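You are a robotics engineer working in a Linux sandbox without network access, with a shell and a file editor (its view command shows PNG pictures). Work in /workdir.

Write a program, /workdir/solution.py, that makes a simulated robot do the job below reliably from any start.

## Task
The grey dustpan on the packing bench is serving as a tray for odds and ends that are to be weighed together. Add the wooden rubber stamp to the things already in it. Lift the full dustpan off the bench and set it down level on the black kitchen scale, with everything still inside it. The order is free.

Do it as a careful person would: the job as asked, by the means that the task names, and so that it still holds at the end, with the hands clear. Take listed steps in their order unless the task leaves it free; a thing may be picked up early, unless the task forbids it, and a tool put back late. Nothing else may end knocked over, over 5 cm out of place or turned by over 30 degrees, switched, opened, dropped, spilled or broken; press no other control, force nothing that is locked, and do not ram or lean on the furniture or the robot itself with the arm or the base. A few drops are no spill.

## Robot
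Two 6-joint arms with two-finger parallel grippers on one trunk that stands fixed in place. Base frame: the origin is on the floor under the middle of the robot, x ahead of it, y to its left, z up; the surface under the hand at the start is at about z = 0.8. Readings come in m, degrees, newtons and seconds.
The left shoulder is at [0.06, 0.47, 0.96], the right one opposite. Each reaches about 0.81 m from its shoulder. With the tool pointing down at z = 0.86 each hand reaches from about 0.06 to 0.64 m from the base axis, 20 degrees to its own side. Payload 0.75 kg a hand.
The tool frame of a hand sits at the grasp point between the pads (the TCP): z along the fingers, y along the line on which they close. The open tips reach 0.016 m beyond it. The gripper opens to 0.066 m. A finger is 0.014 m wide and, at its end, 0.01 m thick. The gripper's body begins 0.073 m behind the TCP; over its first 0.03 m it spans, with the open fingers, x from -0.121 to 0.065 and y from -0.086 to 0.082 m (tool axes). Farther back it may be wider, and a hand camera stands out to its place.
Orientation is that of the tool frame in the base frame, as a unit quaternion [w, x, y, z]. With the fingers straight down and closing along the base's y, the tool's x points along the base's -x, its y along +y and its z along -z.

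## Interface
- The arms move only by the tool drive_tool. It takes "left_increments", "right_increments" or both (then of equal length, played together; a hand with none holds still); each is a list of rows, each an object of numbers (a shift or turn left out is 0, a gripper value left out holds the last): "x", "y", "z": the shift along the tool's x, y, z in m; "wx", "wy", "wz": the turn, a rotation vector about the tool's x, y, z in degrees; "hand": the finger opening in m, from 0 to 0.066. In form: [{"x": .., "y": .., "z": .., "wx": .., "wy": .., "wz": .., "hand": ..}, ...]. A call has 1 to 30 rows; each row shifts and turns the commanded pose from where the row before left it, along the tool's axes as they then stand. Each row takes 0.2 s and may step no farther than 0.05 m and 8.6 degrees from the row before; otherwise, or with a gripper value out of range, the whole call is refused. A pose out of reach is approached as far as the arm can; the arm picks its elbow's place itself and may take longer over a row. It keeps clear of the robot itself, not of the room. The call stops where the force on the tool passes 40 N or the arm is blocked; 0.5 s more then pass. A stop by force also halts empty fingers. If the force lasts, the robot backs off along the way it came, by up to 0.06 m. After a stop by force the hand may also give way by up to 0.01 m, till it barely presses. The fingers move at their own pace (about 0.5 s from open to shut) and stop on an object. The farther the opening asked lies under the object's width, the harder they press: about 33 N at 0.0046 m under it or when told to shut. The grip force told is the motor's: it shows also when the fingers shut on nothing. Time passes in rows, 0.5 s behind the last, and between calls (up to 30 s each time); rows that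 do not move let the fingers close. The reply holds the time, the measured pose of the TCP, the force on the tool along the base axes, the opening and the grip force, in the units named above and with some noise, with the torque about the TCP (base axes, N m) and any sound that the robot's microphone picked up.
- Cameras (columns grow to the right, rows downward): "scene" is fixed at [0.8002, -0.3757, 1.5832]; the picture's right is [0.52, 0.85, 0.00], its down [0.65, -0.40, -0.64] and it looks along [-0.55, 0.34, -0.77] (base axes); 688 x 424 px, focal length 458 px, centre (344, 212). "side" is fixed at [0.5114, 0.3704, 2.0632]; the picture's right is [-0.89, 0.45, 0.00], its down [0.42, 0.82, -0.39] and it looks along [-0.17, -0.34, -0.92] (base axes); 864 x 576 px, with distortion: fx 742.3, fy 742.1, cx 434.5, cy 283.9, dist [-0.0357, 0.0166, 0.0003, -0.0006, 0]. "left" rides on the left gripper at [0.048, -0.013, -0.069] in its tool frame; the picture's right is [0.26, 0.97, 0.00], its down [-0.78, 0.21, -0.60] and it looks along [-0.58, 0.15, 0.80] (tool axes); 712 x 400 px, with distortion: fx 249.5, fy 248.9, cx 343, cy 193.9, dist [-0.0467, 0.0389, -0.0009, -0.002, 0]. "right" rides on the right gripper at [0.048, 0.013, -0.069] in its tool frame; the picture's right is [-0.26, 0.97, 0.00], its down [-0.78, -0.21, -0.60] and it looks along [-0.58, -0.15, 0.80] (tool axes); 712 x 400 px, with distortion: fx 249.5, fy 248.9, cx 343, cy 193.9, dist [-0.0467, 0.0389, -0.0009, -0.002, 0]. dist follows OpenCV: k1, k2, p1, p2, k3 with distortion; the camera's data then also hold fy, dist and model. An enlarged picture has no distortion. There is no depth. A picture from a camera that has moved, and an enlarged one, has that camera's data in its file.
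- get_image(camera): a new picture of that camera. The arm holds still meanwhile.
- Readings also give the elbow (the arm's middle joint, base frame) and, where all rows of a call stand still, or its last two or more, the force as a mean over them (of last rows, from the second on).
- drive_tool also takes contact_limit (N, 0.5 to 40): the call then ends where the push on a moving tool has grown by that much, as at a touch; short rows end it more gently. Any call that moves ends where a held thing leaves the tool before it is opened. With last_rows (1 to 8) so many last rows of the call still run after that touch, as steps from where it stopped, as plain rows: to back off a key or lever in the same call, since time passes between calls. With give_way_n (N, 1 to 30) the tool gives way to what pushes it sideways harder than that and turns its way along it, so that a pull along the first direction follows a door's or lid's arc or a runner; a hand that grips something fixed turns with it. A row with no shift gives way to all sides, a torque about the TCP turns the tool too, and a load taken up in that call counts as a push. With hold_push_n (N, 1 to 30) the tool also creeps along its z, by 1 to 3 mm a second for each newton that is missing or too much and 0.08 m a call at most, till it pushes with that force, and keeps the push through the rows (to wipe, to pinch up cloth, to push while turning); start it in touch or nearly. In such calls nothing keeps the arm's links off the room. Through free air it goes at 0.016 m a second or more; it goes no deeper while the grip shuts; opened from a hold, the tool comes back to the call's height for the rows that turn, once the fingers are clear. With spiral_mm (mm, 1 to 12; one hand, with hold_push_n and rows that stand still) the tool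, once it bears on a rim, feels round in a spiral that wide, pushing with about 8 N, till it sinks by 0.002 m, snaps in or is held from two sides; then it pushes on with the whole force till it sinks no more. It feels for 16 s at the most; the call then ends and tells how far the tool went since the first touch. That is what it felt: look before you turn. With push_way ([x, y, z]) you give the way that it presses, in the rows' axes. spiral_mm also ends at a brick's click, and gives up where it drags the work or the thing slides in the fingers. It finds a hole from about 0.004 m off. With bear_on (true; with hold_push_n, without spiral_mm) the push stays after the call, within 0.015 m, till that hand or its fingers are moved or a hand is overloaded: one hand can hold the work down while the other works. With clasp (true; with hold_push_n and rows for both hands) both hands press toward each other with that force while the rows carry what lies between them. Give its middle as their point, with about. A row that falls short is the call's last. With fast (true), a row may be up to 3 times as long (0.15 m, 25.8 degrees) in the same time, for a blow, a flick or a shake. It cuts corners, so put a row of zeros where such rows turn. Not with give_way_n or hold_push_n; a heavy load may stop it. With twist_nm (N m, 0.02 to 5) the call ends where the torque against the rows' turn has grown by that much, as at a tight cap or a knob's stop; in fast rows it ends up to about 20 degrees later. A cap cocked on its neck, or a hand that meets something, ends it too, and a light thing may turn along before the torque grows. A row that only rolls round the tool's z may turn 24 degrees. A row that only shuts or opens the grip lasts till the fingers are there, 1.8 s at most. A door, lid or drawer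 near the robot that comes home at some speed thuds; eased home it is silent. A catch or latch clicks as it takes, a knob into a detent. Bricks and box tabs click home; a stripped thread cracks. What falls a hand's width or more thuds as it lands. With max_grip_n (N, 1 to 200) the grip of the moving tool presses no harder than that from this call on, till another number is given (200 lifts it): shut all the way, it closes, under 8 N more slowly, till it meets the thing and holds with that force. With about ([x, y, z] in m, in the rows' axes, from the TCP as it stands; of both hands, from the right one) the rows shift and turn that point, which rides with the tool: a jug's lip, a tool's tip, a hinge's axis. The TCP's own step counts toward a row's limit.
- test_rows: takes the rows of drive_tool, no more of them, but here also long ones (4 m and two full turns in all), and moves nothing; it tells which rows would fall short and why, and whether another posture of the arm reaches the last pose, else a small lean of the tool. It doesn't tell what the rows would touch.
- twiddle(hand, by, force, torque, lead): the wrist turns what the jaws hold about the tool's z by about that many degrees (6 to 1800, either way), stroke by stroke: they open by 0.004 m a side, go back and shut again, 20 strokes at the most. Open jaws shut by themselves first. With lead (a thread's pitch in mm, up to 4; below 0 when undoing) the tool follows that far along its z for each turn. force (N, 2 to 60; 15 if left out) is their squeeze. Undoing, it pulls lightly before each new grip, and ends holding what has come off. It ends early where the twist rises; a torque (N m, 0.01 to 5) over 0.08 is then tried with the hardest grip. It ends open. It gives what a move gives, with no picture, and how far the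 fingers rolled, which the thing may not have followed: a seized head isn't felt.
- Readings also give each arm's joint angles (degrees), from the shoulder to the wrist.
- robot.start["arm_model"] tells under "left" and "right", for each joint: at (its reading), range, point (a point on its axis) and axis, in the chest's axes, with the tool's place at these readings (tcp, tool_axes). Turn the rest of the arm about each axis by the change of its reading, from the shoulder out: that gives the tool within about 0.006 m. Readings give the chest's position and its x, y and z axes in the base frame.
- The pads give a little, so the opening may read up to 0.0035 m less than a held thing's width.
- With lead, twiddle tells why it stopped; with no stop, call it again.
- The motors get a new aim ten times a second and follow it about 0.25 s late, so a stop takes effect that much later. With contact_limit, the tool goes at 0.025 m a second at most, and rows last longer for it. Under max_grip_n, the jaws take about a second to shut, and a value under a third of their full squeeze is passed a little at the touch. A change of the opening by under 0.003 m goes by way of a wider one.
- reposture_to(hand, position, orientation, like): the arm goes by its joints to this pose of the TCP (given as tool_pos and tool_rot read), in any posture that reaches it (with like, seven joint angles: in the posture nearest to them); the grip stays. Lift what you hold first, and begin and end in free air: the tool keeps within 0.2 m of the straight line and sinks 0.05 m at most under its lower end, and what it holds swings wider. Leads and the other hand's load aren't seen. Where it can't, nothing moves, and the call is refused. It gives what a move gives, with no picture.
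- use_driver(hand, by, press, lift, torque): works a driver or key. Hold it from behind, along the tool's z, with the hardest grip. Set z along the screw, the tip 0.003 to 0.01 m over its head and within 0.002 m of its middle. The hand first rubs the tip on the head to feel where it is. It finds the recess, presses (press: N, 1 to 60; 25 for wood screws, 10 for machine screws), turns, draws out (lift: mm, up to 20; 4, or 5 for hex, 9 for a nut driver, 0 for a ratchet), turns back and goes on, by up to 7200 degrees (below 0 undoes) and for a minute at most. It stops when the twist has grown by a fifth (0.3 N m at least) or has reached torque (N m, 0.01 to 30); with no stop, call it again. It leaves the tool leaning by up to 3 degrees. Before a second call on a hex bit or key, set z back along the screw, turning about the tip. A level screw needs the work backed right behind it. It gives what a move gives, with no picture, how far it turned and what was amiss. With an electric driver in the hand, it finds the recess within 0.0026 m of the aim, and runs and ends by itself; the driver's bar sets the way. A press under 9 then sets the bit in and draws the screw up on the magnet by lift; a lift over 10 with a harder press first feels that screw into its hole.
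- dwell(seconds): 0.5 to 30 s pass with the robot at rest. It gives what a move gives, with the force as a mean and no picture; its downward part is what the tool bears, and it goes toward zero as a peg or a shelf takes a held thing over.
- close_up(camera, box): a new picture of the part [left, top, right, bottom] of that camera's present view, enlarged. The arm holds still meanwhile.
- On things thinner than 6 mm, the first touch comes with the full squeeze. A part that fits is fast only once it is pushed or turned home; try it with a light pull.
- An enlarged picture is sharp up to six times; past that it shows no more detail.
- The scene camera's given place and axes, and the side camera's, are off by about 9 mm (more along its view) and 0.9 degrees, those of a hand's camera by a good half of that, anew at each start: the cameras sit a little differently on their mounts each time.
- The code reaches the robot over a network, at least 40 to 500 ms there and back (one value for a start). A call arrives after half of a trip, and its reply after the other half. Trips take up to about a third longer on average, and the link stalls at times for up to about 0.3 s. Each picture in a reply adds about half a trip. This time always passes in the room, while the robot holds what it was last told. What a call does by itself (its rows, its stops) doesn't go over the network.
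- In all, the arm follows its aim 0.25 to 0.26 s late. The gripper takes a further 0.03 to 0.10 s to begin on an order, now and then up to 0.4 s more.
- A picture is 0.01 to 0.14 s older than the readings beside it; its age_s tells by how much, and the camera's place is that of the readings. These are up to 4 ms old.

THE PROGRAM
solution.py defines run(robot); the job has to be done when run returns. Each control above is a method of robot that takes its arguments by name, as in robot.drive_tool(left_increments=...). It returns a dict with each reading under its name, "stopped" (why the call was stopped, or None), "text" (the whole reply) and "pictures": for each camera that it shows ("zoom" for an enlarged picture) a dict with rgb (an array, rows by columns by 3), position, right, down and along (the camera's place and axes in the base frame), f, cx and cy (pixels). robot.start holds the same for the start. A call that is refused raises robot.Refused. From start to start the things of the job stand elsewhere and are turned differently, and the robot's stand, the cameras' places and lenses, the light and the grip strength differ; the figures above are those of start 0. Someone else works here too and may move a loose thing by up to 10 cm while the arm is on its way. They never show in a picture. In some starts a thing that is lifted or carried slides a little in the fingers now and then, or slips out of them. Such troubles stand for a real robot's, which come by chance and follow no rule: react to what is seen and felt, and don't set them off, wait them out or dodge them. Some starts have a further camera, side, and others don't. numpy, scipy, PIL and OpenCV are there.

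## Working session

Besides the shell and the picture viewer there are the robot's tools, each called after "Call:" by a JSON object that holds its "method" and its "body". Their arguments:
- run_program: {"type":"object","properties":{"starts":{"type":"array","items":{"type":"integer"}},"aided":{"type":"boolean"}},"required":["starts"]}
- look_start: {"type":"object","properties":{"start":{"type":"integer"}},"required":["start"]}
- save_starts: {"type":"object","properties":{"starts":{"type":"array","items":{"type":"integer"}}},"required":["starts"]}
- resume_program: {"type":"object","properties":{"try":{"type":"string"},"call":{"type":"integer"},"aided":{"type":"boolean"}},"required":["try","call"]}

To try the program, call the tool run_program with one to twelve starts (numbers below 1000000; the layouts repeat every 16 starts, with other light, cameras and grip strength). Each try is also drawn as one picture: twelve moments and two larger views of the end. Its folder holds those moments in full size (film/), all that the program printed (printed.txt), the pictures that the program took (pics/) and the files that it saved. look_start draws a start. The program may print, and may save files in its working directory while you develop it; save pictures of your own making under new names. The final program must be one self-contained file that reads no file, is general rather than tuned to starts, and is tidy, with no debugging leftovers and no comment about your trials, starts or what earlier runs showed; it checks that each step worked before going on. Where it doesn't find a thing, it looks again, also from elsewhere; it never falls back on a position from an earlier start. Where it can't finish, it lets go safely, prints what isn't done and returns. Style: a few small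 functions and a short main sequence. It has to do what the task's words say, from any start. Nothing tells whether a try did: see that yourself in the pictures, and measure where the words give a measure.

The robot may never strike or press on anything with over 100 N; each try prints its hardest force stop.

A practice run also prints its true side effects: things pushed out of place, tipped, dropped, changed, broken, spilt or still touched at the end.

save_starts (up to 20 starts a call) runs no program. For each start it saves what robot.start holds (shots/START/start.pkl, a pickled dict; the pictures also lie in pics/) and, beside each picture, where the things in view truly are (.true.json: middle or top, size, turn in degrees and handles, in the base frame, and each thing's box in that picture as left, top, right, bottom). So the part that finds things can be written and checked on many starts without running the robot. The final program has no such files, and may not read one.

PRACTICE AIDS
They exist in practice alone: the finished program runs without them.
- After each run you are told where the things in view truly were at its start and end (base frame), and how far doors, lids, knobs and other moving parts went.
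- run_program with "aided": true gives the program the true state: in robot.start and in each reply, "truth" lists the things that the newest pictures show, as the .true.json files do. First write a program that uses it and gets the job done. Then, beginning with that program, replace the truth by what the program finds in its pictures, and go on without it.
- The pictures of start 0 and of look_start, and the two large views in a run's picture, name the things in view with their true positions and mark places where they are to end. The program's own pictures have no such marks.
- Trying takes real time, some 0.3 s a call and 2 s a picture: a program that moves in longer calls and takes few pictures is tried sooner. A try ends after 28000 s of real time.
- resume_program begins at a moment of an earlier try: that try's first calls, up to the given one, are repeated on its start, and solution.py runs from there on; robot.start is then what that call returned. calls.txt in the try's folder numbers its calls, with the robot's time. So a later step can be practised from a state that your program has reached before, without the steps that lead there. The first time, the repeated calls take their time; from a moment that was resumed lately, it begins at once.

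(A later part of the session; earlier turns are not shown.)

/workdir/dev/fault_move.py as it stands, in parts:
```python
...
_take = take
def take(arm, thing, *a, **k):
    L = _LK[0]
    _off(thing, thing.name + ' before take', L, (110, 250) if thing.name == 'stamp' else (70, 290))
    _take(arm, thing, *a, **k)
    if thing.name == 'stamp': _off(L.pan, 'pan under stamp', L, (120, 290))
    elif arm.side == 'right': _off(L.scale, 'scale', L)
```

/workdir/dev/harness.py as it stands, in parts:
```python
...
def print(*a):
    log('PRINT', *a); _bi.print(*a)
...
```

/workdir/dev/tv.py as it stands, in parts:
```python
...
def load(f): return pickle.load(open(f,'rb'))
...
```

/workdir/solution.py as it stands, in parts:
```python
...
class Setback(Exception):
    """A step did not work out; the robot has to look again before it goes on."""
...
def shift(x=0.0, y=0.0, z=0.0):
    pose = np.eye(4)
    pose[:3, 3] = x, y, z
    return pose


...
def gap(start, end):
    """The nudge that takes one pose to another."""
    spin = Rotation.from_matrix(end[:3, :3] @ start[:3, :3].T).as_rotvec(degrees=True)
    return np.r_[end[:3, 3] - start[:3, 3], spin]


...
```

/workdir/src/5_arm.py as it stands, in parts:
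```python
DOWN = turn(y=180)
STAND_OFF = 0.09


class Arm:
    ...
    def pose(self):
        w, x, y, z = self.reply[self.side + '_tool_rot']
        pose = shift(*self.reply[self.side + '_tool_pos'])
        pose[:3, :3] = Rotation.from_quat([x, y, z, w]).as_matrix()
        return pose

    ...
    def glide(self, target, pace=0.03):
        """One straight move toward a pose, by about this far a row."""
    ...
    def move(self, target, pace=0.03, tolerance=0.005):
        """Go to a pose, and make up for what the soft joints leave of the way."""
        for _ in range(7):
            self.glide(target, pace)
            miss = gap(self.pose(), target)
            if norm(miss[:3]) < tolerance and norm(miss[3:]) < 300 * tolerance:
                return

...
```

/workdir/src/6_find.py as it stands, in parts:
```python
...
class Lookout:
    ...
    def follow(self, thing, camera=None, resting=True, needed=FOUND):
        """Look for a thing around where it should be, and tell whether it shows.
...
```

```bash
cd /workdir && for f in src/6_find.py src/7_steps.py; do echo "#### $f"; cat $f; done
```

```text
#### src/6_find.py
# ---------------------------------------------------------------- finding the things on the bench

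WORK_AREA = np.array(box((0.2, 0.62), (-0.56, 0.42), (BENCH, BENCH + 0.08)))
FOUND = 0.5


def spread(sideways, up, lean, spin):
    return np.array([sideways, sideways, up, lean, lean, spin])


def close_view(robot, camera, points):
    """An enlarged picture of a fixed camera that takes in these points."""
    whole = View(robot.start['pictures'][camera])
    size = np.array(whole.usable.shape[::-1])
    pixels = whole.project(points)
    low = np.clip(pixels.min(axis=0), 0, size - 60)
    high = np.clip(pixels.max(axis=0), low + 60, size)
    return View(robot.close_up(camera=camera, box=[int(v) for v in (*low, *high)])['pictures']['zoom'])


def along_ray(view, point, height):
    """The point at this height on the camera's line of sight through the given one."""
    eye = view.pose[:3, 3]
    return eye + (point - eye) * (height - eye[2]) / (point[2] - eye[2])


def at_rest(view, pose, like):
    """A fitted pose with the height and lean of a thing that rests: a picture tells little of how far off it is."""
    return placed(along_ray(view, pose[:3, 3], like[2, 3]), turn(z=gap(like, pose)[5]) @ like)


def misjudged(view, pose, error):
    """A pose with an error (a nudge) in height and lean added to it, on the same line of sight."""
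    return placed(along_ray(view, pose[:3, 3], pose[2, 3] + error[2]), nudge(pose, error))


def bench_grid(yaws):
    return [shift(x, y, BENCH) @ turn(z=a) for x in (0.32, 0.42, 0.52) for y in np.arange(-0.4, 0.31, 0.1) for a in yaws]


def find_scale(view, lean):
    """The scale's pose. Its outline doesn't tell at which end the button is; the controls have to show."""
    pose, quality = search(view, SCALE, bench_grid(range(0, 180, 30)), spread(0.05, 0.01 * lean, 0.6 * lean, 15), tries=1000)
    if pose is not None:
        pose, quality = search(view, SCALE, [pose, pose @ turn(z=180)] * 2, spread(0.012, 0.008 * lean, 0.5 * lean, 2), tries=1000)
    if quality > FOUND and match(view, CONTROLS, pose) > 0.15 + match(view, CONTROLS, pose @ turn(z=180)):
        return at_rest(view, pose, shift(z=BENCH) @ turn(z=yaw(pose)))


def find_pan(view, lean):
    pose, quality = search(view, PAN, bench_grid((-30, 0, 30)), spread(0.05, 0.012, 1.5 * lean, 15), tries=1500)
    if pose is not None:
        pose, quality = search(view, PAN, [pose] * 4, spread(0.02, 0.015, 8, 8))
    if quality > FOUND:
        return at_rest(view, pose, shift(z=BENCH) @ turn(z=yaw(pose)))


def wooden_spots(view, cell=0.04):
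    """Places on the bench where something of the stamp's colour shows."""
    rows, columns = np.nonzero((view.channels['wood'] > 1) & (view.usable > 0))
    rays = np.c_[(np.c_[columns, rows] - view.centre) / view.focal, np.ones(len(rows))] @ view.pose[:3, :3].T
    depths = (BENCH + 0.03 - view.pose[2, 3]) / np.minimum(rays[:, 2], -0.1)
    spots = view.pose[:3, 3] + rays * depths[:, None]
    areas = (depths / view.focal[0]) ** 2 * np.all((spots > WORK_AREA[0]) & (spots < WORK_AREA[-1]), axis=1)
    owner = np.unique(np.floor(spots[:, :2] / cell), axis=0, return_inverse=True)[1].ravel()
    return [spots[owner == i].mean(axis=0) for i in np.nonzero(np.bincount(owner, areas) > 2.5e-4)[0]]


def stamp_guesses(spot):
    """The ways in which the stamp can rest around a spot: upright, on a long side, or on an end."""
    upright = [shift(*spot[:2], BENCH + KNOB_HEIGHT) @ turn(z=a) for a in range(0, 180, 30)]
    lying = [shift(*spot[:2], BENCH + height) @ turn(z=a) @ fallen @ shift(z=0.03)
             for height, fallen in ((KNOB, turn(x=90)), (0.024, turn(y=105))) for a in range(0, 360, 30)]
    return upright + lying


def find_stamp(view, lean):
    guesses = [guess for spot in wooden_spots(view) for guess in stamp_guesses(spot)]
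    pose, quality = search(view, STAMP, guesses, spread(0.025, 0.01, 2 + 2 * lean, 15), tries=500, keep=16, blur=3, least=1)
    if quality > FOUND:
        return at_rest(view, pose, min(guesses, key=lambda guess: norm(gap(guess, pose)[3:])))


class Thing:
    """Where a thing is, and by how much each fixed camera misjudges its height and lean."""

    def __init__(self, name, shape, finder):
        self.name, self.shape, self.finder = name, shape, finder
        self.pose, self.errors = None, {}


class Lookout:
    """Keeps track of the things, as far as it can with one camera, the first in its list, so that their poses agree."""

    def __init__(self, robot, arms):
        self.robot, self.arms = robot, arms
        self.cameras = [camera for camera in ('scene', 'side') if camera in robot.start['pictures']]
        self.pan, self.scale = Thing('dustpan', PAN, find_pan), Thing('scale', SCALE, find_scale)
        self.stamp = Thing('stamp', STAMP, find_stamp)
        self.first_load = self.stamp_spot = None

    def view_of(self, thing, camera=None, margin=0.05):
        points = apply(thing.pose, thing.shape.corners)[:, None] + box(*[(-margin, margin)] * 3)
        view = close_view(self.robot, camera or self.cameras[0], points.reshape(-1, 3))
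        if thing is self.scale and self.pan.pose is not None:
            view.cover(view.project(apply(self.pan.pose, PAN.corners)))
        return view

    def follow(self, thing, camera=None, resting=True, needed=FOUND):
        """Look for a thing around where it should be, and tell whether it shows.
        A pose farther off has to fit clearly better, and a half hidden thing keeps a pose that still fits."""
        camera = camera or self.cameras[0]
        view, error = self.view_of(thing, camera), thing.errors.get(camera)
        guess = thing.pose if error is None else misjudged(view, thing.pose, error)
        shown = view.outline(thing.shape, guess)[-1].sum()
        enough = needed * min(1, 2 * shown)
        if error is not None and shown < 0.65 and match(view, thing.shape, guess) > enough:
            return True
        guesses = [guess if resting else shift(z=-drop) @ guess for drop in (0, 0, 0, 0.02, 0.04)]
        seen, quality = search(view, thing.shape, guesses, spread(0.035, 0.015, 2 if resting else 6, 10))
        if error is not None:
            near = search(view, thing.shape, [guess] * 2, spread(0.012, 0.002 if resting else 0.006, 0.7, 3), tries=1000)
            seen, quality = near if near[1] > quality - 0.04 else (seen, quality)
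        if quality > enough and (resting or error is None):
            thing.pose = at_rest(view, seen, thing.pose)
            thing.errors.setdefault(camera, gap(thing.pose, seen) * [0, 0, 1, 1, 1, 0])
        elif quality > enough:
            thing.pose = misjudged(view, seen, -error)
        return quality > enough

    def spot(self, thing, camera):
        """Look for a thing all over the bench, and tell whether it shows. What looks like it has to bear a closer look."""
        view, before = close_view(self.robot, camera, WORK_AREA), thing.pose
        for _ in range(3):
            thing.pose = thing.finder(view, 1)
            if thing.pose is None:
                break
            if self.follow(thing, camera):
                return True
            view.cover(view.project(apply(thing.pose, thing.shape.corners)))
        thing.pose = before
        return False

    def locate(self, thing):
        return thing.pose is not None and self.follow(thing) or self.spot(thing, self.cameras[0])

    def find(self, thing):
        """Look for a thing from one place after another: with the fixed cameras, then with the hands' cameras."""
        if self.locate(thing) or any(self.spot(thing, camera) for camera in self.cameras[1:]):
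            return
        for x, y, arm in itertools.product((0.3, 0.4), (0.28, 0.08), self.arms):
            arm.grip(WIDE_OPEN)
            arm.travel(shift(x, np.copysign(y, arm.shoulder[1]), BENCH + 0.28) @ DOWN)
            pose = thing.finder(arm.look(), 5)
            arm.park()
            if pose is not None:
                thing.pose = pose
                return
        raise Setback(f'the {thing.name} is nowhere to be seen')

    def settle_pan(self):
        """Mend the pan's pose by what it rests on: the bench, the scale, or both, when it leans on the scale's edge."""
        view = View(self.robot.start['pictures'][self.cameras[0]])
        low, half, high = (at_rest(view, self.pan.pose, level(self.pan.pose, BENCH + k * SCALE_TOP)) for k in (0, 0.5, 1))
        apart = abs((inv(self.scale.pose) @ low)[1, 3])
        self.pan.pose = low if apart > 0.28 else half if apart > 0.13 else high
        if self.pan.pose is half:
            self.follow(self.pan, resting=False)

    def survey(self):
        """With the arms out of the way, find all three things."""
        for arm in self.arms:
            arm.park()
        for _ in range(len(self.cameras)):
            if self.locate(self.pan) and self.locate(self.scale):
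                break
            self.cameras.append(self.cameras.pop(0))
        else:
            self.find(self.pan)
            self.find(self.scale)
        self.settle_pan()
        if self.first_load is None:
            self.first_load = self.load_colours()
        self.trace_stamp()

    def trace_stamp(self):
        """Find the stamp, first where it was put. There less of its outline has to show, as it may adjoin things of its colour."""
        self.stamp.pose = None if self.stamp_spot is None else self.pan.pose @ self.stamp_spot
        if self.stamp.pose is None or not self.follow(self.stamp, needed=0.4):
            self.find(self.stamp)
        self.stamp_spot = inv(self.pan.pose) @ self.stamp.pose if self.stamp_in_pan() else None

    def stamp_in_pan(self):
        x, y, _ = apply(inv(self.pan.pose) @ self.stamp.pose, [0, 0, -0.04])
        return abs(x) < 0.085 and abs(y) < 0.12

    def pan_on_scale(self):
        miss = gap(WEIGHING_PLACE, inv(self.scale.pose) @ self.pan.pose)
        return abs(miss[0]) < 0.025 and -0.012 < miss[1] < 0.02 and abs(miss[5]) < 10

    def load_is_whole(self):
        """Whether each colour that the pan held at first is still in it. The walls hide more or less of each."""
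        return np.all(self.load_colours() > self.first_load / 4 - 1e-4)

    def load_colours(self, cell=0.002):
        """How much of the pan's floor is covered by things of each strong hue, in square metres."""
        floor = pan_floor((-0.078, 0.088), (-0.12, 0.12), cell)
        colours = sample_colours(self.view_of(self.pan), apply(self.pan.pose, floor))
        hue, saturation, _ = cv2.cvtColor(colours / np.median(colours, axis=(0, 1)), cv2.COLOR_RGB2HSV).reshape(-1, 3).T
        return np.bincount(np.round(hue[saturation > 0.4] / 30).astype(int) % 12, minlength=12) * cell ** 2


def pan_floor(xs, ys, cell):
    return np.stack(np.meshgrid(np.arange(*xs, cell), np.arange(*ys, cell), PAN_FLOOR + 0.004), axis=-1)[:, :, 0]


def sample_colours(view, points):
    pixels = view.project(points)
    return np.stack([sample(view.rgb[..., i].astype(np.float32), pixels) for i in range(3)], axis=-1)


#### src/7_steps.py
# ---------------------------------------------------------------- the steps of the job

WEIGHING_PLACE = shift(0, 0.042, SCALE_TOP)  # off the middle, so that the pan doesn't rest on the tare button
STAMP_LIFT = 0.072
PAN_LIFT = 0.055
PAN_STRIDE = 0.045  # from one look to the next, so that a pan that has slid is not dragged far
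MOST_STEPS = 24
HAND_BODY = np.array(box(np.linspace(-0.121, 0.065, 7), np.linspace(-0.086, 0.086, 7), [-0.073]))
OPEN_FINGERS = np.array(box([0], (-0.04, 0.04), [0.016]) + box((-0.015, 0.015), (-0.055, 0.055), [-0.03]))


def plan(arms, pose, grasps, places, ease, allowed=lambda tool: True):
    """The cheapest way for one arm to take a thing and put it down. Grasps and places come as (cost, pose).
    It costs much to leave the arm less slack than the ease: stretched out, it cannot lift, and misreads its forces."""
    options = []
    for (grasp_cost, grasp), (place_cost, place), arm in itertools.product(grasps, places, arms):
        strain = max(0, ease - arm.slack(pose @ grasp), ease - arm.slack(place @ grasp))
        options.append((grasp_cost + place_cost + 4000 * strain + 0.05 * arm.twist(pose @ grasp), arm, grasp, place))
    for _, arm, grasp, place in sorted(options, key=lambda option: option[0]):
        ends = pose @ grasp, place @ grasp
        way = [step for end in ends for step in (end @ shift(z=-STAND_OFF), end, shift(z=STAMP_LIFT) @ end)]
        if allowed(ends[1]) and arm.reaches(way):
            return arm, grasp, place
    raise Setback('no arm reaches both the thing and its place')


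def take(arm, thing, grasp, last_look, opening, widths, flat):
    """Close in on a thing by what the hand's camera shows of it, and grip it. On a flat part the fingers are set square."""
    pose, aim = thing.pose, thing.pose @ grasp
    arm.grip(WIDE_OPEN)
    arm.look()
    arm.travel(aim @ shift(z=-last_look - 0.06))
    leeways = spread(0.05, 0.025, 7, 10), spread(0.014, 0.014, 3.5, 3.5), spread(0.007, 0.007, 2.5, 2.5)
    for leeway, distance in zip(leeways, (last_look + 0.025, last_look, None)):
        pose, quality = search(arm.look(), thing.shape, [pose] * 8, leeway)
        if quality < 0.45:
            raise Setback(f'the {thing.name} is not where it was seen')
        wanted = pose @ grasp
        aim = wanted if flat and arm.reaches([wanted], 0.008) else placed(wanted[:3, 3], aim)
        if distance:
            arm.move(aim @ shift(z=-distance), 0.012)
    arm.grip(opening)
    arm.move(aim, 0.01, 0.003)
    arm.grip(0)
    if not widths[0] < arm.opening() < widths[1]:
        raise Setback(f'the fingers missed the {thing.name}')


def check_hold(arm, thing):
    if not arm.holds():
        raise Setback(f'the {thing.name} slipped out of the fingers')


def set_down(arm, push):
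    """Rest what the hand holds on what is under it, open the fingers and draw them back."""
    if arm.holds():
        arm.touch_down(push)
    arm.grip(min(arm.opening() + 0.025, WIDE_OPEN))
    arm.glide(arm.pose() @ shift(z=-0.06), 0.012)


def clear_of(pan, points):
    """Whether these points of the hand stay above the pan with its load, and above the bench."""
    x, y, z = apply(inv(pan), points).T
    height = np.interp(x, (-0.22, -0.21, 0.045, 0.06, 0.12), (0, 0.054, 0.054, 0.018, 0)) * (np.abs(y) < 0.13)
    return np.all(z > height + 0.002)


def stamp_grasps(stamp, pan):
    """Ways to grip the knob from above. It costs to lean the hand, and to close it askew of a stamp that has fallen over."""
    knob = shift(*stamp[:2, 3], max(stamp[2, 3], BENCH + 0.023))
    grasps = []
    for heading, pitch in itertools.product(range(-180, 180, 15), range(0, 46, 5)):
        tool = knob @ turn(z=heading) @ turn(y=-pitch) @ DOWN
        askew = abs(tool[:3, 1] @ stamp[:3, 2])
        if askew < 0.7 and clear_of(pan, apply(tool, np.r_[HAND_BODY, OPEN_FINGERS])):
            grasps.append((pitch + 200 * askew ** 2, inv(stamp) @ tool))
    return grasps


def room_in_pan(view, pan, cell=0.002):
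    """Points of the pan's floor (in its frame), and how far each is from the walls and from what lies there.
    The back and the right side are left free for the hand that will carry the pan."""
    floor = pan_floor((-0.044, 0.072), (-0.076, 0.12), cell)
    colours = np.log(cv2.medianBlur(sample_colours(view, apply(pan, floor)).astype(np.uint8), 7) + 12.0)
    warm, light = colours[..., 0] - colours[..., 2], colours.mean(axis=2)
    taken = (np.abs(warm - np.median(warm)) > 0.2) | (cv2.morphologyEx(light, cv2.MORPH_TOPHAT, np.ones((19, 19))) > 0.25)
    free = 1 - cv2.morphologyEx(taken.astype(np.uint8), cv2.MORPH_OPEN, np.ones((4, 4)))
    return floor, cell * cv2.distanceTransform(np.pad(free, 1), cv2.DIST_L2, 5)[1:-1, 1:-1]


def stamp_places(view, pan, stamp):
    """The best free place in the pan for each way of turning the stamp. The tighter it is, the more it costs."""
    floor, room = room_in_pan(view, pan)
    cell = floor[0, 1, 0] - floor[0, 0, 0]
    cells = np.stack(np.meshgrid(*map(np.arange, room.shape[::-1])), axis=-1)
    places = []
    for angle in range(-180, 180, 15):
        turned = placed([0, 0, 0], turn(z=angle) @ stamp)
        footprint = apply(turned, STAMP.corners[::25])[:, :2] @ pan[:2, :2] / cell
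        crowding = np.mean([np.exp(-sample(room, cells + corner) / 0.008) for corner in footprint], axis=0)
        best = np.unravel_index(crowding.argmin(), room.shape)
        spot = apply(pan, [*floor[best][:2], PAN_FLOOR + stamp[2, 3] - BENCH])
        places.append((300 * crowding[best] + 0.02 * abs(angle), placed(spot, turned)))
    return places


def stamp_halts(pan, scale, stamp):
    """Places on the bench between the pan and the scale, at a high cost, for the other arm to take over."""
    x, y = (pan[:2, 3] + scale[:2, 3]) / 2
    return [(1000, placed([x - 0.05, y, stamp[2, 3]], turn(z=angle) @ stamp)) for angle in range(-180, 180, 30)]


def add_stamp(lookout):
    """Carry the stamp toward the pan, and into it if one arm reaches that far."""
    stamp, pan = lookout.stamp, lookout.pan
    places = stamp_places(lookout.view_of(pan), pan.pose, stamp.pose) + stamp_halts(pan.pose, lookout.scale.pose, stamp.pose)
    arm, grasp, place = plan(lookout.arms, stamp.pose, stamp_grasps(stamp.pose, pan.pose), places, 0.07,
                             lambda tool: clear_of(pan.pose, apply(tool, HAND_BODY)))
    spot = inv(pan.pose) @ place

    def bring(goal):
        arm.move(nudge(arm.pose(), gap(stamp.pose, goal)), 0.015)
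        stamp.pose = goal
        check_hold(arm, stamp)

    take(arm, stamp, grasp, last_look=0.03, opening=WIDE_OPEN, widths=(0.022, 0.04), flat=False)
    lookout.follow(stamp)
    bring(shift(z=STAMP_LIFT) @ stamp.pose)
    for _ in range(3):
        bring(shift(z=STAMP_LIFT) @ pan.pose @ spot)
        lookout.locate(pan)
        lookout.follow(stamp)
        if norm(gap(stamp.pose, pan.pose @ spot)[:2]) < 0.012:
            break
    bring(shift(z=0.015) @ pan.pose @ spot)
    set_down(arm, 2)
    lookout.stamp_spot = spot


def pan_grasps():
    """Ways to grip the back wall beside the handle, near the centre of mass. Held by the handle, the full pan tips forward."""
    return [(abs(lean - 15), shift(-0.0807, -0.04 * side, 0.025) @ turn(z=90 * side) @ turn(y=-lean) @ DOWN)
            for side in (1, -1) for lean in range(5, 26, 5)]


def pan_places(pan, scale):
    """The place on the scale, and at a high cost those on the bench on the way there, for the other arm to take over."""
    halts = np.arange(0.3, (inv(scale) @ pan)[1, 3] - 0.04, 0.02)
    return [(0, scale @ WEIGHING_PLACE)] + [(400 * y, scale @ shift(0, y)) for y in halts]


def carry_pan(lookout):
    """Carry the pan toward the scale, and onto it if one arm reaches that far."""
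    pan, scale = lookout.pan, lookout.scale
    arm, grasp, place = plan(lookout.arms, pan.pose, pan_grasps(), pan_places(pan.pose, scale.pose), 0.1)
    spot = inv(scale.pose) @ place

    def bring(goal, tolerance):
        arm.move(goal @ inv(pan.pose) @ arm.pose(), 0.012, tolerance)
        pan.pose = goal
        check_hold(arm, pan)

    take(arm, pan, grasp, last_look=0.08, opening=0.024, widths=(0.0015, 0.008), flat=True)
    lookout.locate(pan)
    way = np.zeros(6)
    for _ in range(20):
        bring(level(nudge(pan.pose, way), BENCH + PAN_LIFT), 0.008)
        lookout.follow(pan, resting=False)
        if pan.pose[2, 3] < BENCH + PAN_LIFT - 0.02 or tilt(pan.pose) > 7:
            raise Setback('the dustpan slid in the fingers')
        if norm(gap(pan.pose, scale.pose)[:2]) > 0.2:
            lookout.locate(scale)
        way = gap(pan.pose, scale.pose @ spot)
        if norm(way[:2]) < 0.015:
            break
        way *= min(1, PAN_STRIDE / norm(way[:2]))
    bring(shift(z=0.012) @ scale.pose @ spot, 0.005)
    set_down(arm, 4)
    pan.pose = scale.pose @ spot


def next_step(lookout):
    """With the hands free, look at the bench. Tell what isn't done, and the step that does it."""
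    for arm in lookout.arms:
        if arm.shut:
            set_down(arm, 3)
    lookout.survey()
    if not lookout.stamp_in_pan():
        return 'the stamp is not in the dustpan, nor the dustpan weighed with it', add_stamp
    if not lookout.pan_on_scale():
        return 'the dustpan is not on the scale', carry_pan
    if not lookout.load_is_whole():
        return 'something that was in the dustpan is no longer seen in it', None
    return None, None


def run(robot):
    lookout = Lookout(robot, [Arm(robot, 'right'), Arm(robot, 'left')])
    undone = 'the stamp, the dustpan and the scale were not all found'
    for steps_left in range(MOST_STEPS, -1, -1):
        try:
            undone, step = next_step(lookout)
            if not (step and steps_left):
                break
            step(lookout)
        except (Setback, robot.Refused) as setback:
            print(f'Looking again, since {setback}.')
    print(f'Not done: {undone}.' if undone else 'Done: the dustpan is on the scale, with the stamp and its other things in it.')
```

```bash
cd /workdir && cat dev/harness.py; cat dev/fault_move.py; cat dev/fault_drop.py; cat dev/sm.py
```

```text
# ================================================================ DEV HARNESS
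import pickle as _pk, time as _time, builtins as _bi, traceback as _tb
np.set_printoptions(precision=3, suppress=True, linewidth=220)
_LOG = None
_FITS = []
_S = dict(truth=[], pic=None, t=0.0, calls=0)
def log(*a):
    _bi.print(f"[{_S['calls']:3d} {_S['t']:5.1f}]", *a, file=_LOG, flush=True)
def _name(shape):
    return {id(PAN): 'pan', id(SCALE): 'scale', id(STAMP): 'stamp', id(CONTROLS): 'display'}.get(id(shape), 'other')
def _fmt(p):
    if p is None: return 'None'
    return '(%.0f %.0f %.0f | %.1f %.1f %.1f)' % (*(p[:3, 3] * 1e3), *gap(np.eye(4), p)[3:])
def _truth(kind):
    nm = {'pan': 'dustpan', 'scale': 'kitchen scale', 'stamp': 'rubber stamp'}.get(kind)
    out = ''
    for t in _S['truth']:
        if t['name'] == nm:
            if 'top' in t: out += ' top%s' % t['top']
            else: out += ' yaw %s tilt %s z%s' % (t.get('yaw'), t.get('tilt'), t.get('foot_top_z')) + (' h%s' % t['handles'][0] if 'handles' in t else ' c%s' % t.get('centre'))
    return out and ' TRUE' + out
_search = search
def search(view, shape, guesses, spread, *a, **k):
    t = _time.process_time(); pose, q = _search(view, shape, guesses, spread, *a, **k)
    n = _name(shape)
    d = '' if pose is None or len(guesses) > 12 or not len(guesses) else ' d%s' % np.round(gap(guesses[0], pose) * [1e3, 1e3, 1e3, 1, 1, 1], 0).astype(int)
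    log(f"  fit {n} {getattr(view,'tag','')} q={q:.2f} {_fmt(pose) if n != 'other' else ''}{d} {_time.process_time() - t:.1f}s{_truth(n)}")
    if n != 'other' or q < 0.6:
        _FITS.append(dict(shape=n, call=_S['calls'], tag=getattr(view, 'tag', ''), jpg=cv2.imencode('.png', view.rgb)[1], usable=cv2.imencode('.png', view.usable)[1], pose=view.pose, focal=view.focal, centre=view.centre,
                          guess=guesses[0] if len(guesses) else None, spread=np.array(spread), fit=pose, q=q, truth=_S['truth']))
    return pose, q
_vinit = View.__init__
def _vi(self, picture):
    _vinit(self, picture); self.tag = _S['pic']
View.__init__ = _vi
class _Robot:
    def __init__(s, r): s._r = r; s.start = r.start; s.Refused = r.Refused
    def __getattr__(s, n):
        f = getattr(s._r, n)
        def call(**k):
            r = f(**k); _S['calls'] += 1
            _S['t'] = r.get('clock', _S['t'])
            if r.get('pictures'): _S['truth'] = r.get('truth', []); _S['pic'] = k.get('camera')
            if r['stopped']: log('STOPPED', r['stopped'])
            return r
        return call
def _wrap(cls, name, after):
    f = getattr(cls, name)
    def g(self, *a, **k):
        c = _S['calls']; p = self.pose()
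        r = f(self, *a, **k); after(self, p, _S['calls'] - c, *a); return r
    setattr(cls, name, g)
def _st(a): return f"w={a.opening():.4f} g={a.reply[a.side+'_gripper_force']} F={a.reply[a.side+'_force']}"
_wrap(Arm, 'move', lambda a, p, n, t, *r: log(f"{a.side} move {_fmt(t @ DOWN)} n={n} miss={np.round(gap(t, a.pose()) * [1e3,1e3,1e3,1,1,1],1)} {_st(a)}"))
_wrap(Arm, 'grip', lambda a, p, n, w: log(f"{a.side} grip {w} moved={np.round(gap(p, a.pose()) * [1e3,1e3,1e3,1,1,1],1)} {_st(a)}"))
_wrap(Arm, 'touch_down', lambda a, p, n, *r: log(f"{a.side} touch moved={np.round(gap(p, a.pose()) * [1e3,1e3,1e3,1,1,1],1)} {_st(a)} {a.reply['text'][:0]}"))
_CMD = {}
_JL = []
_drive = Arm.drive
def _dr(self, rows, **k):
    c = _CMD.setdefault(self.side, self.pose())
    q0 = np.array(self.reply[self.side + '_joint angles'])[self.chain.used]; t0 = self.reply['clock']
    for r in rows: c = c @ shift(r.get('x', 0), r.get('y', 0), r.get('z', 0)) @ turn(r.get('wx', 0), r.get('wy', 0), r.get('wz', 0))
    _CMD[self.side] = c
    try: _drive(self, rows, **k)
    finally:
        q = np.array(self.reply[self.side + '_joint angles'])[self.chain.used]
        _JL.append(dict(side=self.side, call=_S['calls'], cmd=c, pose=self.pose(), q=q, q0=q0, t0=t0, t=self.reply['clock'], n=len(rows), k=k, F=self.reply[self.side + '_force'], text=self.reply['text'], w=self.opening()))
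    if 'hold_push_n' in k and _S['truth']:
        self.robot.get_image(camera='scene'); log('   after touch', _truth('stamp' if self.opening() > 0.026 else 'pan'))
Arm.drive = _dr
_glide = Arm.glide
def _gl(self, target, *a, **k):
    _glide(self, target, *a, **k); _JL[-1]['target'] = target
Arm.glide = _gl
_plan = plan
def plan(arms, pose, *a, **k):
    t = _time.process_time(); r = _plan(arms, pose, *a, **k)
    log(f"plan {r[0].side} tool {_fmt(pose @ r[1] @ DOWN)} -> {_fmt(r[2] @ r[1] @ DOWN)} place {_fmt(r[2])} {_time.process_time() - t:.1f}s"); return r
_lc = Lookout.load_colours
def _lcw(self):
    r = _lc(self); log('load', (r * 1e4).round()); return r
Lookout.load_colours = _lcw
def print(*a):
    log('PRINT', *a); _bi.print(*a)
_run = run
def run(robot):
    global _LOG
    _LOG = open('log.txt', 'w'); _S['truth'] = robot.start.get('truth', [])
    try: _run(_Robot(robot))
    except Exception: log(_tb.format_exc()); raise
    finally: _pk.dump(_FITS, open('fits.pkl', 'wb')); _pk.dump((_JL, {k: v for k, v in robot.start.items() if k != 'pictures'}), open('moves.pkl', 'wb'))


# ---- DEV fault: the believed place of a thing is wrong by up to 10 cm, as if it had been moved
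_F = dict(done=set())
def _off(thing, key, lookout, angles=(0, 360)):
    if key in _F['done']: return
    _F['done'].add(key)
    rng = np.random.default_rng(int(abs(lookout.pan.pose[0, 3]) * 1e6) % 9973)
    a, r = np.radians(rng.uniform(*angles)), rng.uniform(0.04, 0.10)
    thing.pose = nudge(thing.pose, np.array([r * np.cos(a), r * np.sin(a), 0, 0, 0, rng.uniform(-10, 10)]))
    log('FAULT', key, round(r * np.cos(a), 3), round(r * np.sin(a), 3))
_LK = []
_li = Lookout.__init__
def _li2(self, *a): _li(self, *a); _LK.append(self)
Lookout.__init__ = _li2
_take = take
def take(arm, thing, *a, **k):
    L = _LK[0]
    _off(thing, thing.name + ' before take', L, (110, 250) if thing.name == 'stamp' else (70, 290))
    _take(arm, thing, *a, **k)
    if thing.name == 'stamp': _off(L.pan, 'pan under stamp', L, (120, 290))
    elif arm.side == 'right': _off(L.scale, 'scale', L)


# ---- DEV fault: the stamp is let go once, early in the carry
_F = dict(n=0)
_check = check_hold
def check_hold(arm, thing):
    if thing.name == 'stamp' and _F['n'] == 0:
        _F['n'] = 1
        k = int(abs(arm.pose()[0, 3]) * 1e4) % 3
        arm.glide(arm.pose() @ [turn(y=15), turn(y=-15), turn(x=12)][k] @ shift(z=-0.01), 0.02)
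        log('FAULT drop', k)
        arm.robot.drive_tool(**{arm.side + '_increments': [{'hand': 0.05}]})
        arm.drive([{'hand': 0}])
    _check(arm, thing)
import re,sys,glob,numpy as np
for d in sorted(glob.glob('/workdir/runs/'+sys.argv[1]+'*')):
    L=open(d+'/log.txt').read().split('\n'); q={}
    for l in L:
        m=re.search(r'fit (\w+) (\w+) q=([\d.]+)',l)
        if m: q.setdefault(m[1]+('H' if m[2] in('left','right') else ''),[]).append(float(m[3]))
    plans=''.join(re.search(r'plan (\w)',l)[1].upper() for l in L if ' plan ' in l)
    tl=[int(m[1]) for l in L if 'fit pan s' in l for m in [re.search(r'tilt (\d+)',l)] if m]
    miss=[(l[1:4].strip(),round(max(abs(float(x)) for x in re.search(r'miss=\[([^\]]*)',l)[1].split()[:3]))) for l in L if 'miss=' in l]
    its=[l[1:4].strip() for l in L if re.search(r' n=[5-7] ',l)]
    moved=[]; last={}
    for l in L:
        if ' grip 0 ' in l or ' touch ' in l: last={k:v for k,v in last.items() if k=='scale'}; held=' grip 0 ' in l; last['held']=held
        if re.search(r' grip 0\.0',l): last['held']=False
        m=re.search(r'fit (\w+) .* TRUE.*? [hc]\[([^\]]*)\]',l)
        if m and (m[1]=='scale' or not last.get('held')):
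            p=np.array(eval(m[2]))
            if m[1] in last and np.linalg.norm(p-last[m[1]])>0.008: moved.append(f'{m[1]}@{l[1:4].strip()}:{np.round((p-last[m[1]])*1e3).astype(int)}')
            last[m[1]]=p
    print(d[-14:].split('/')[-1],L[-2][:11],plans,' '.join(f'{k}{min(v):.2f}' for k,v in q.items() if k!='otherH' or min(v)<0.7),'side' if any(' side q' in l for l in L) else '','tilt',max(tl or [0]),*[m for m in miss if m[1]>8],*(['its']+its if its else []),*(['MOVED']+moved if moved else []))
    if len(sys.argv)>2 and sys.argv[2]=='q': continue
    for l in L:
        if ('PRINT' in l and 'Done:' not in l) or 'Error' in l: print('    ',re.sub(r'\(the readings.*|; the commanded.*|Looking again, since|arm was stopped: stopped','',l)[:140])
    if len(sys.argv)>2: print('    ',*[re.sub(r'\s+',' ',l[l.index('load')+4:]).replace('.','') for l in L if 'load' in l])
```

```bash
cd /workdir && cp -r src src_ctx5 && cat dev/t26.py && cat > dev/t27.py <<'E'
import pickle,glob,sys,numpy as np
rows=[]
for d in sorted(glob.glob('/workdir/runs/01[5-9]*')):
    try: JL,_=pickle.load(open(d+'/moves.pkl','rb'))
    except Exception as e: continue
    for j in JL:
        if 'target' in j:
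            rows.append((d[-12:],j['call'],j['F'][2],j['pose'][2,3],j['w'],j['pose'][2,3]-j['target'][2,3]))
F=np.array([r[2] for r in rows]); Z=np.array([r[3] for r in rows]); W=np.array([r[4] for r in rows])
print(len(F))
for name,m in (('high',Z>0.9),('mid',(Z<=0.9)&(Z>0.845)),('low',Z<=0.845)):
    print(name,m.sum(),np.percentile(F[m],[0,1,5,50,95,99,100]).round(1))
for r in rows:
    if r[2]>13: print(r[0],r[1],r[2],round(r[3],3),r[4],round(r[5]*1e3,1))
E
python3 dev/t27.py
```

```text
import pickle,glob,numpy as np,sys
np.set_printoptions(precision=1,suppress=True,linewidth=200)
R={'left':[],'right':[]}
for r in sorted(sum([glob.glob('/workdir/runs/'+p+'*') for p in (sys.argv[1:] or ['014','015','016','018','019'])],[])):
    M=pickle.load(open(r+'/moves.pkl','rb'))[0]
    for i,m in enumerate(M):
        if 'target' not in m and not m['k'] and 0.022<m['w']<0.0255 and i and M[i-1]['w']>0.06:
            seq=[]
            for n in M[i+1:]:
                if 'target' not in n: break
                seq.append(n)
            seq=[n for n in seq if np.allclose(n['target'],seq[-1]['target'])] if seq and seq[-1]['target'][2,3]<0.87 else []
            if seq: d=(seq[0]['pose']-seq[0]['target'])[:3,3]*1e3; R[m['side']].append((*d,len(seq),seq[0]['F'][2],max(n['F'][2] for n in seq),seq[-1]['pose'][2,3]*1e3))
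for k,v in R.items(): print(k,len(v),'dx dy dz n F0 Fmax z\n',np.percentile(v,[0,5,25,50,75,90,95,100],axis=0))
2784
high 1515 [-13.7 -12.5 -10.6  -3.   10.4  11.2  21.7]
mid 990 [-16.3 -15.5 -13.8  -3.4   7.   25.1  37.1]
low 279 [-14.3 -13.4 -12.5   5.1  22.4  32.2  36.4]
015_start112 85 19.1 0.88 0.066 7.5
015_start112 86 19.1 0.881 0.066 7.7
015_start112 87 24.8 0.881 0.066 7.8
015_start112 88 32.5 0.881 0.066 7.9
015_start112 89 35.5 0.881 0.0659 8.0
015_start118 52 15.2 0.818 0.0234 2.2
/015_start25 96 13.5 0.823 0.0245 2.0
016_start116 195 16.7 0.824 0.0243 4.0
016_start116 196 18.1 0.824 0.0248 4.0
016_start120 52 18.3 0.831 0.0235 10.6
016_start120 53 15.7 0.819 0.0238 -1.9
016_start120 92 14.0 0.823 0.0233 3.3
016_start120 94 16.3 0.823 0.0241 3.0
016_start120 95 18.1 0.823 0.0242 3.0
016_start120 96 18.5 0.823 0.0243 3.0
016_start120 97 20.2 0.823 0.0245 3.0
017_start134 66 27.5 0.857 0.0656 13.1
017_start134 103 22.4 0.855 0.0658 11.5
018_start133 50 14.6 0.818 0.0645 2.5
018_start133 51 14.4 0.818 0.0645 2.4
018_start136 77 13.1 0.825 0.0657 7.6
018_start136 78 14.6 0.825 0.0657 7.5
018_start136 79 17.7 0.825 0.0657 7.7
018_start136 80 21.3 0.824 0.0657 7.3
018_start136 81 24.4 0.824 0.0657 7.4
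019_start138 47 21.7 0.909 0.0294 37.7
019_start138 48 29.0 0.896 0.0298 24.5
019_start138 49 37.1 0.895 0.0291 24.0
019_start140 44 14.0 0.874 0.0303 10.8
019_start140 45 17.2 0.874 0.0302 10.4
019_start140 46 13.9 0.852 0.0293 -11.6
019_start140 47 14.1 0.852 0.0293 -11.7
019_start140 80 16.2 0.832 0.0231 7.1
019_start141 137 18.9 0.845 0.0027 6.0
019_start141 138 34.3 0.845 0.0027 5.6
019_start141 165 16.4 0.848 0.0028 3.3
019_start141 192 13.2 0.845 0.0028 3.5
019_start141 193 18.3 0.845 0.0029 3.4
019_start141 194 23.4 0.845 0.0027 3.0
019_start141 195 26.5 0.845 0.003 2.9
019_start141 221 17.2 0.847 0.0028 3.3
019_start141 222 18.5 0.847 0.0028 3.2
019_start141 223 24.2 0.847 0.0029 2.9
019_start141 224 24.7 0.846 0.0029 1.8
019_start141 250 17.7 0.847 0.003 4.2
019_start141 251 23.6 0.847 0.003 4.2
019_start141 252 29.8 0.847 0.0028 3.9
019_start141 253 31.0 0.846 0.0028 3.1
019_start141 280 17.1 0.846 0.0027 3.9
019_start141 281 18.5 0.846 0.0027 3.9
019_start141 282 24.3 0.846 0.0031 3.7
019_start141 283 28.6 0.846 0.0029 3.6
019_start141 284 34.4 0.845 0.0029 2.6
019_start141 310 14.1 0.848 0.0027 4.1
019_start141 311 22.1 0.848 0.0027 4.0
019_start141 312 27.1 0.848 0.0027 3.8
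019_start141 313 32.3 0.847 0.003 3.3
019_start142 63 17.5 0.83 0.0232 10.6
019_start142 64 25.7 0.829 0.0237 9.3
019_start142 65 31.6 0.826 0.0234 6.2
019_start142 66 36.4 0.825 0.0228 5.3
019_start142 125 13.5 0.816 0.0237 4.4
019_start142 126 19.8 0.816 0.0236 4.3
019_start142 127 20.5 0.816 0.0236 4.4
019_start142 128 24.2 0.816 0.0236 4.4
019_start142 129 25.3 0.816 0.0237 4.4
019_start142 130 26.2 0.816 0.0239 4.3
019_start142 152 17.1 0.816 0.0242 5.8
019_start142 153 19.0 0.816 0.0241 5.8
019_start142 154 20.3 0.816 0.0241 5.8
019_start142 155 23.5 0.816 0.0242 5.9
019_start142 156 28.3 0.816 0.0242 5.8
019_start142 177 15.4 0.817 0.0236 3.0
019_start142 178 13.6 0.817 0.0239 2.9
019_start142 179 16.6 0.817 0.0244 3.0
019_start143 37 20.5 0.918 0.0294 34.4
019_start144 151 16.4 0.814 0.024 3.3
019_start144 152 16.4 0.814 0.0244 3.2
019_start144 153 19.8 0.814 0.0245 3.0
019_start144 154 22.4 0.814 0.0246 2.9
019_start144 155 22.5 0.814 0.0254 3.0
```

```bash
cd /workdir && python3 - <<'E'
import re
def sub(f,a,b):
    s=open(f).read(); assert s.count(a)==1,(f,a,s.count(a)); open(f,'w').write(s.replace(a,b))
sub('src/5_arm.py','''STAND_OFF = 0.09
''','''STAND_OFF = 0.09
BLOCKED = 15  # newtons; more than the joints' friction makes up
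''')
sub('src/5_arm.py','''        """Go to a pose, and make up for what the soft joints leave of the way."""
        for _ in range(7):
            self.glide(target, pace)
            miss = gap(self.pose(), target)
''','''        """Go to a pose, and make up for what the soft joints leave of the way. Where the hand bears on something, ease off."""
        for _ in range(7):
            self.glide(target, pace)
            if self.reply[self.side + '_force'][2] > BLOCKED:
                self.glide(shift(z=0.008) @ self.pose(), pace)
                return
            miss = gap(self.pose(), target)
''')
sub('src/6_find.py','''        self.pose, self.errors = None, {}
''','''        self.pose, self.errors, self.doubted = None, {}, False
''')
sub('src/6_find.py','''        if self.pan.pose is half:
            self.follow(self.pan, resting=False)
''','''        if self.pan.pose is not half:
            self.pan.errors.clear()
        self.follow(self.pan, resting=False)

    def check_unmoved(self, thing, seen):
        """Give up a grasp if the thing is no longer where it was. Where the fixed camera can't tell, the pose seen from
        the hand counts; as that may be off by as much, no grasp is given up twice in a row."""
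        before = thing.pose
        now = thing.pose if self.follow(thing) else seen
        thing.doubted = norm(gap(before, now)[:2]) > 0.02 and not thing.doubted
        if thing.doubted:
            raise Setback(f'the {thing.name} seems to have been moved')
''')
sub('src/7_steps.py','def take(arm, thing, grasp,','def take(lookout, arm, thing, grasp,')
sub('src/7_steps.py','''            raise Setback(f'the {thing.name} is not where it was seen')
''','''            raise Setback(f'the {thing.name} is not where it was seen')
        if leeway is leeways[0]:
            lookout.check_unmoved(thing, pose)
''')
sub('src/7_steps.py','take(arm, stamp,','take(lookout, arm, stamp,')
sub('src/7_steps.py','take(arm, pan,','take(lookout, arm, pan,')
sub('src/7_steps.py','-0.04 * side, 0.025)','-0.04 * side, 0.028)')
sub('dev/fault_move.py','def take(arm, thing, *a, **k):','def take(lookout, arm, thing, *a, **k):')
sub('dev/fault_move.py','_take(arm, thing, *a, **k)','_take(lookout, arm, thing, *a, **k)')
E
./build.sh dev && cat dev/fault_move.py >> solution.py && sed -i 's/^MOST_STEPS = 24/MOST_STEPS = 12/' solution.py && python3 -m py_compile solution.py
```

```text
1040 solution.py
```

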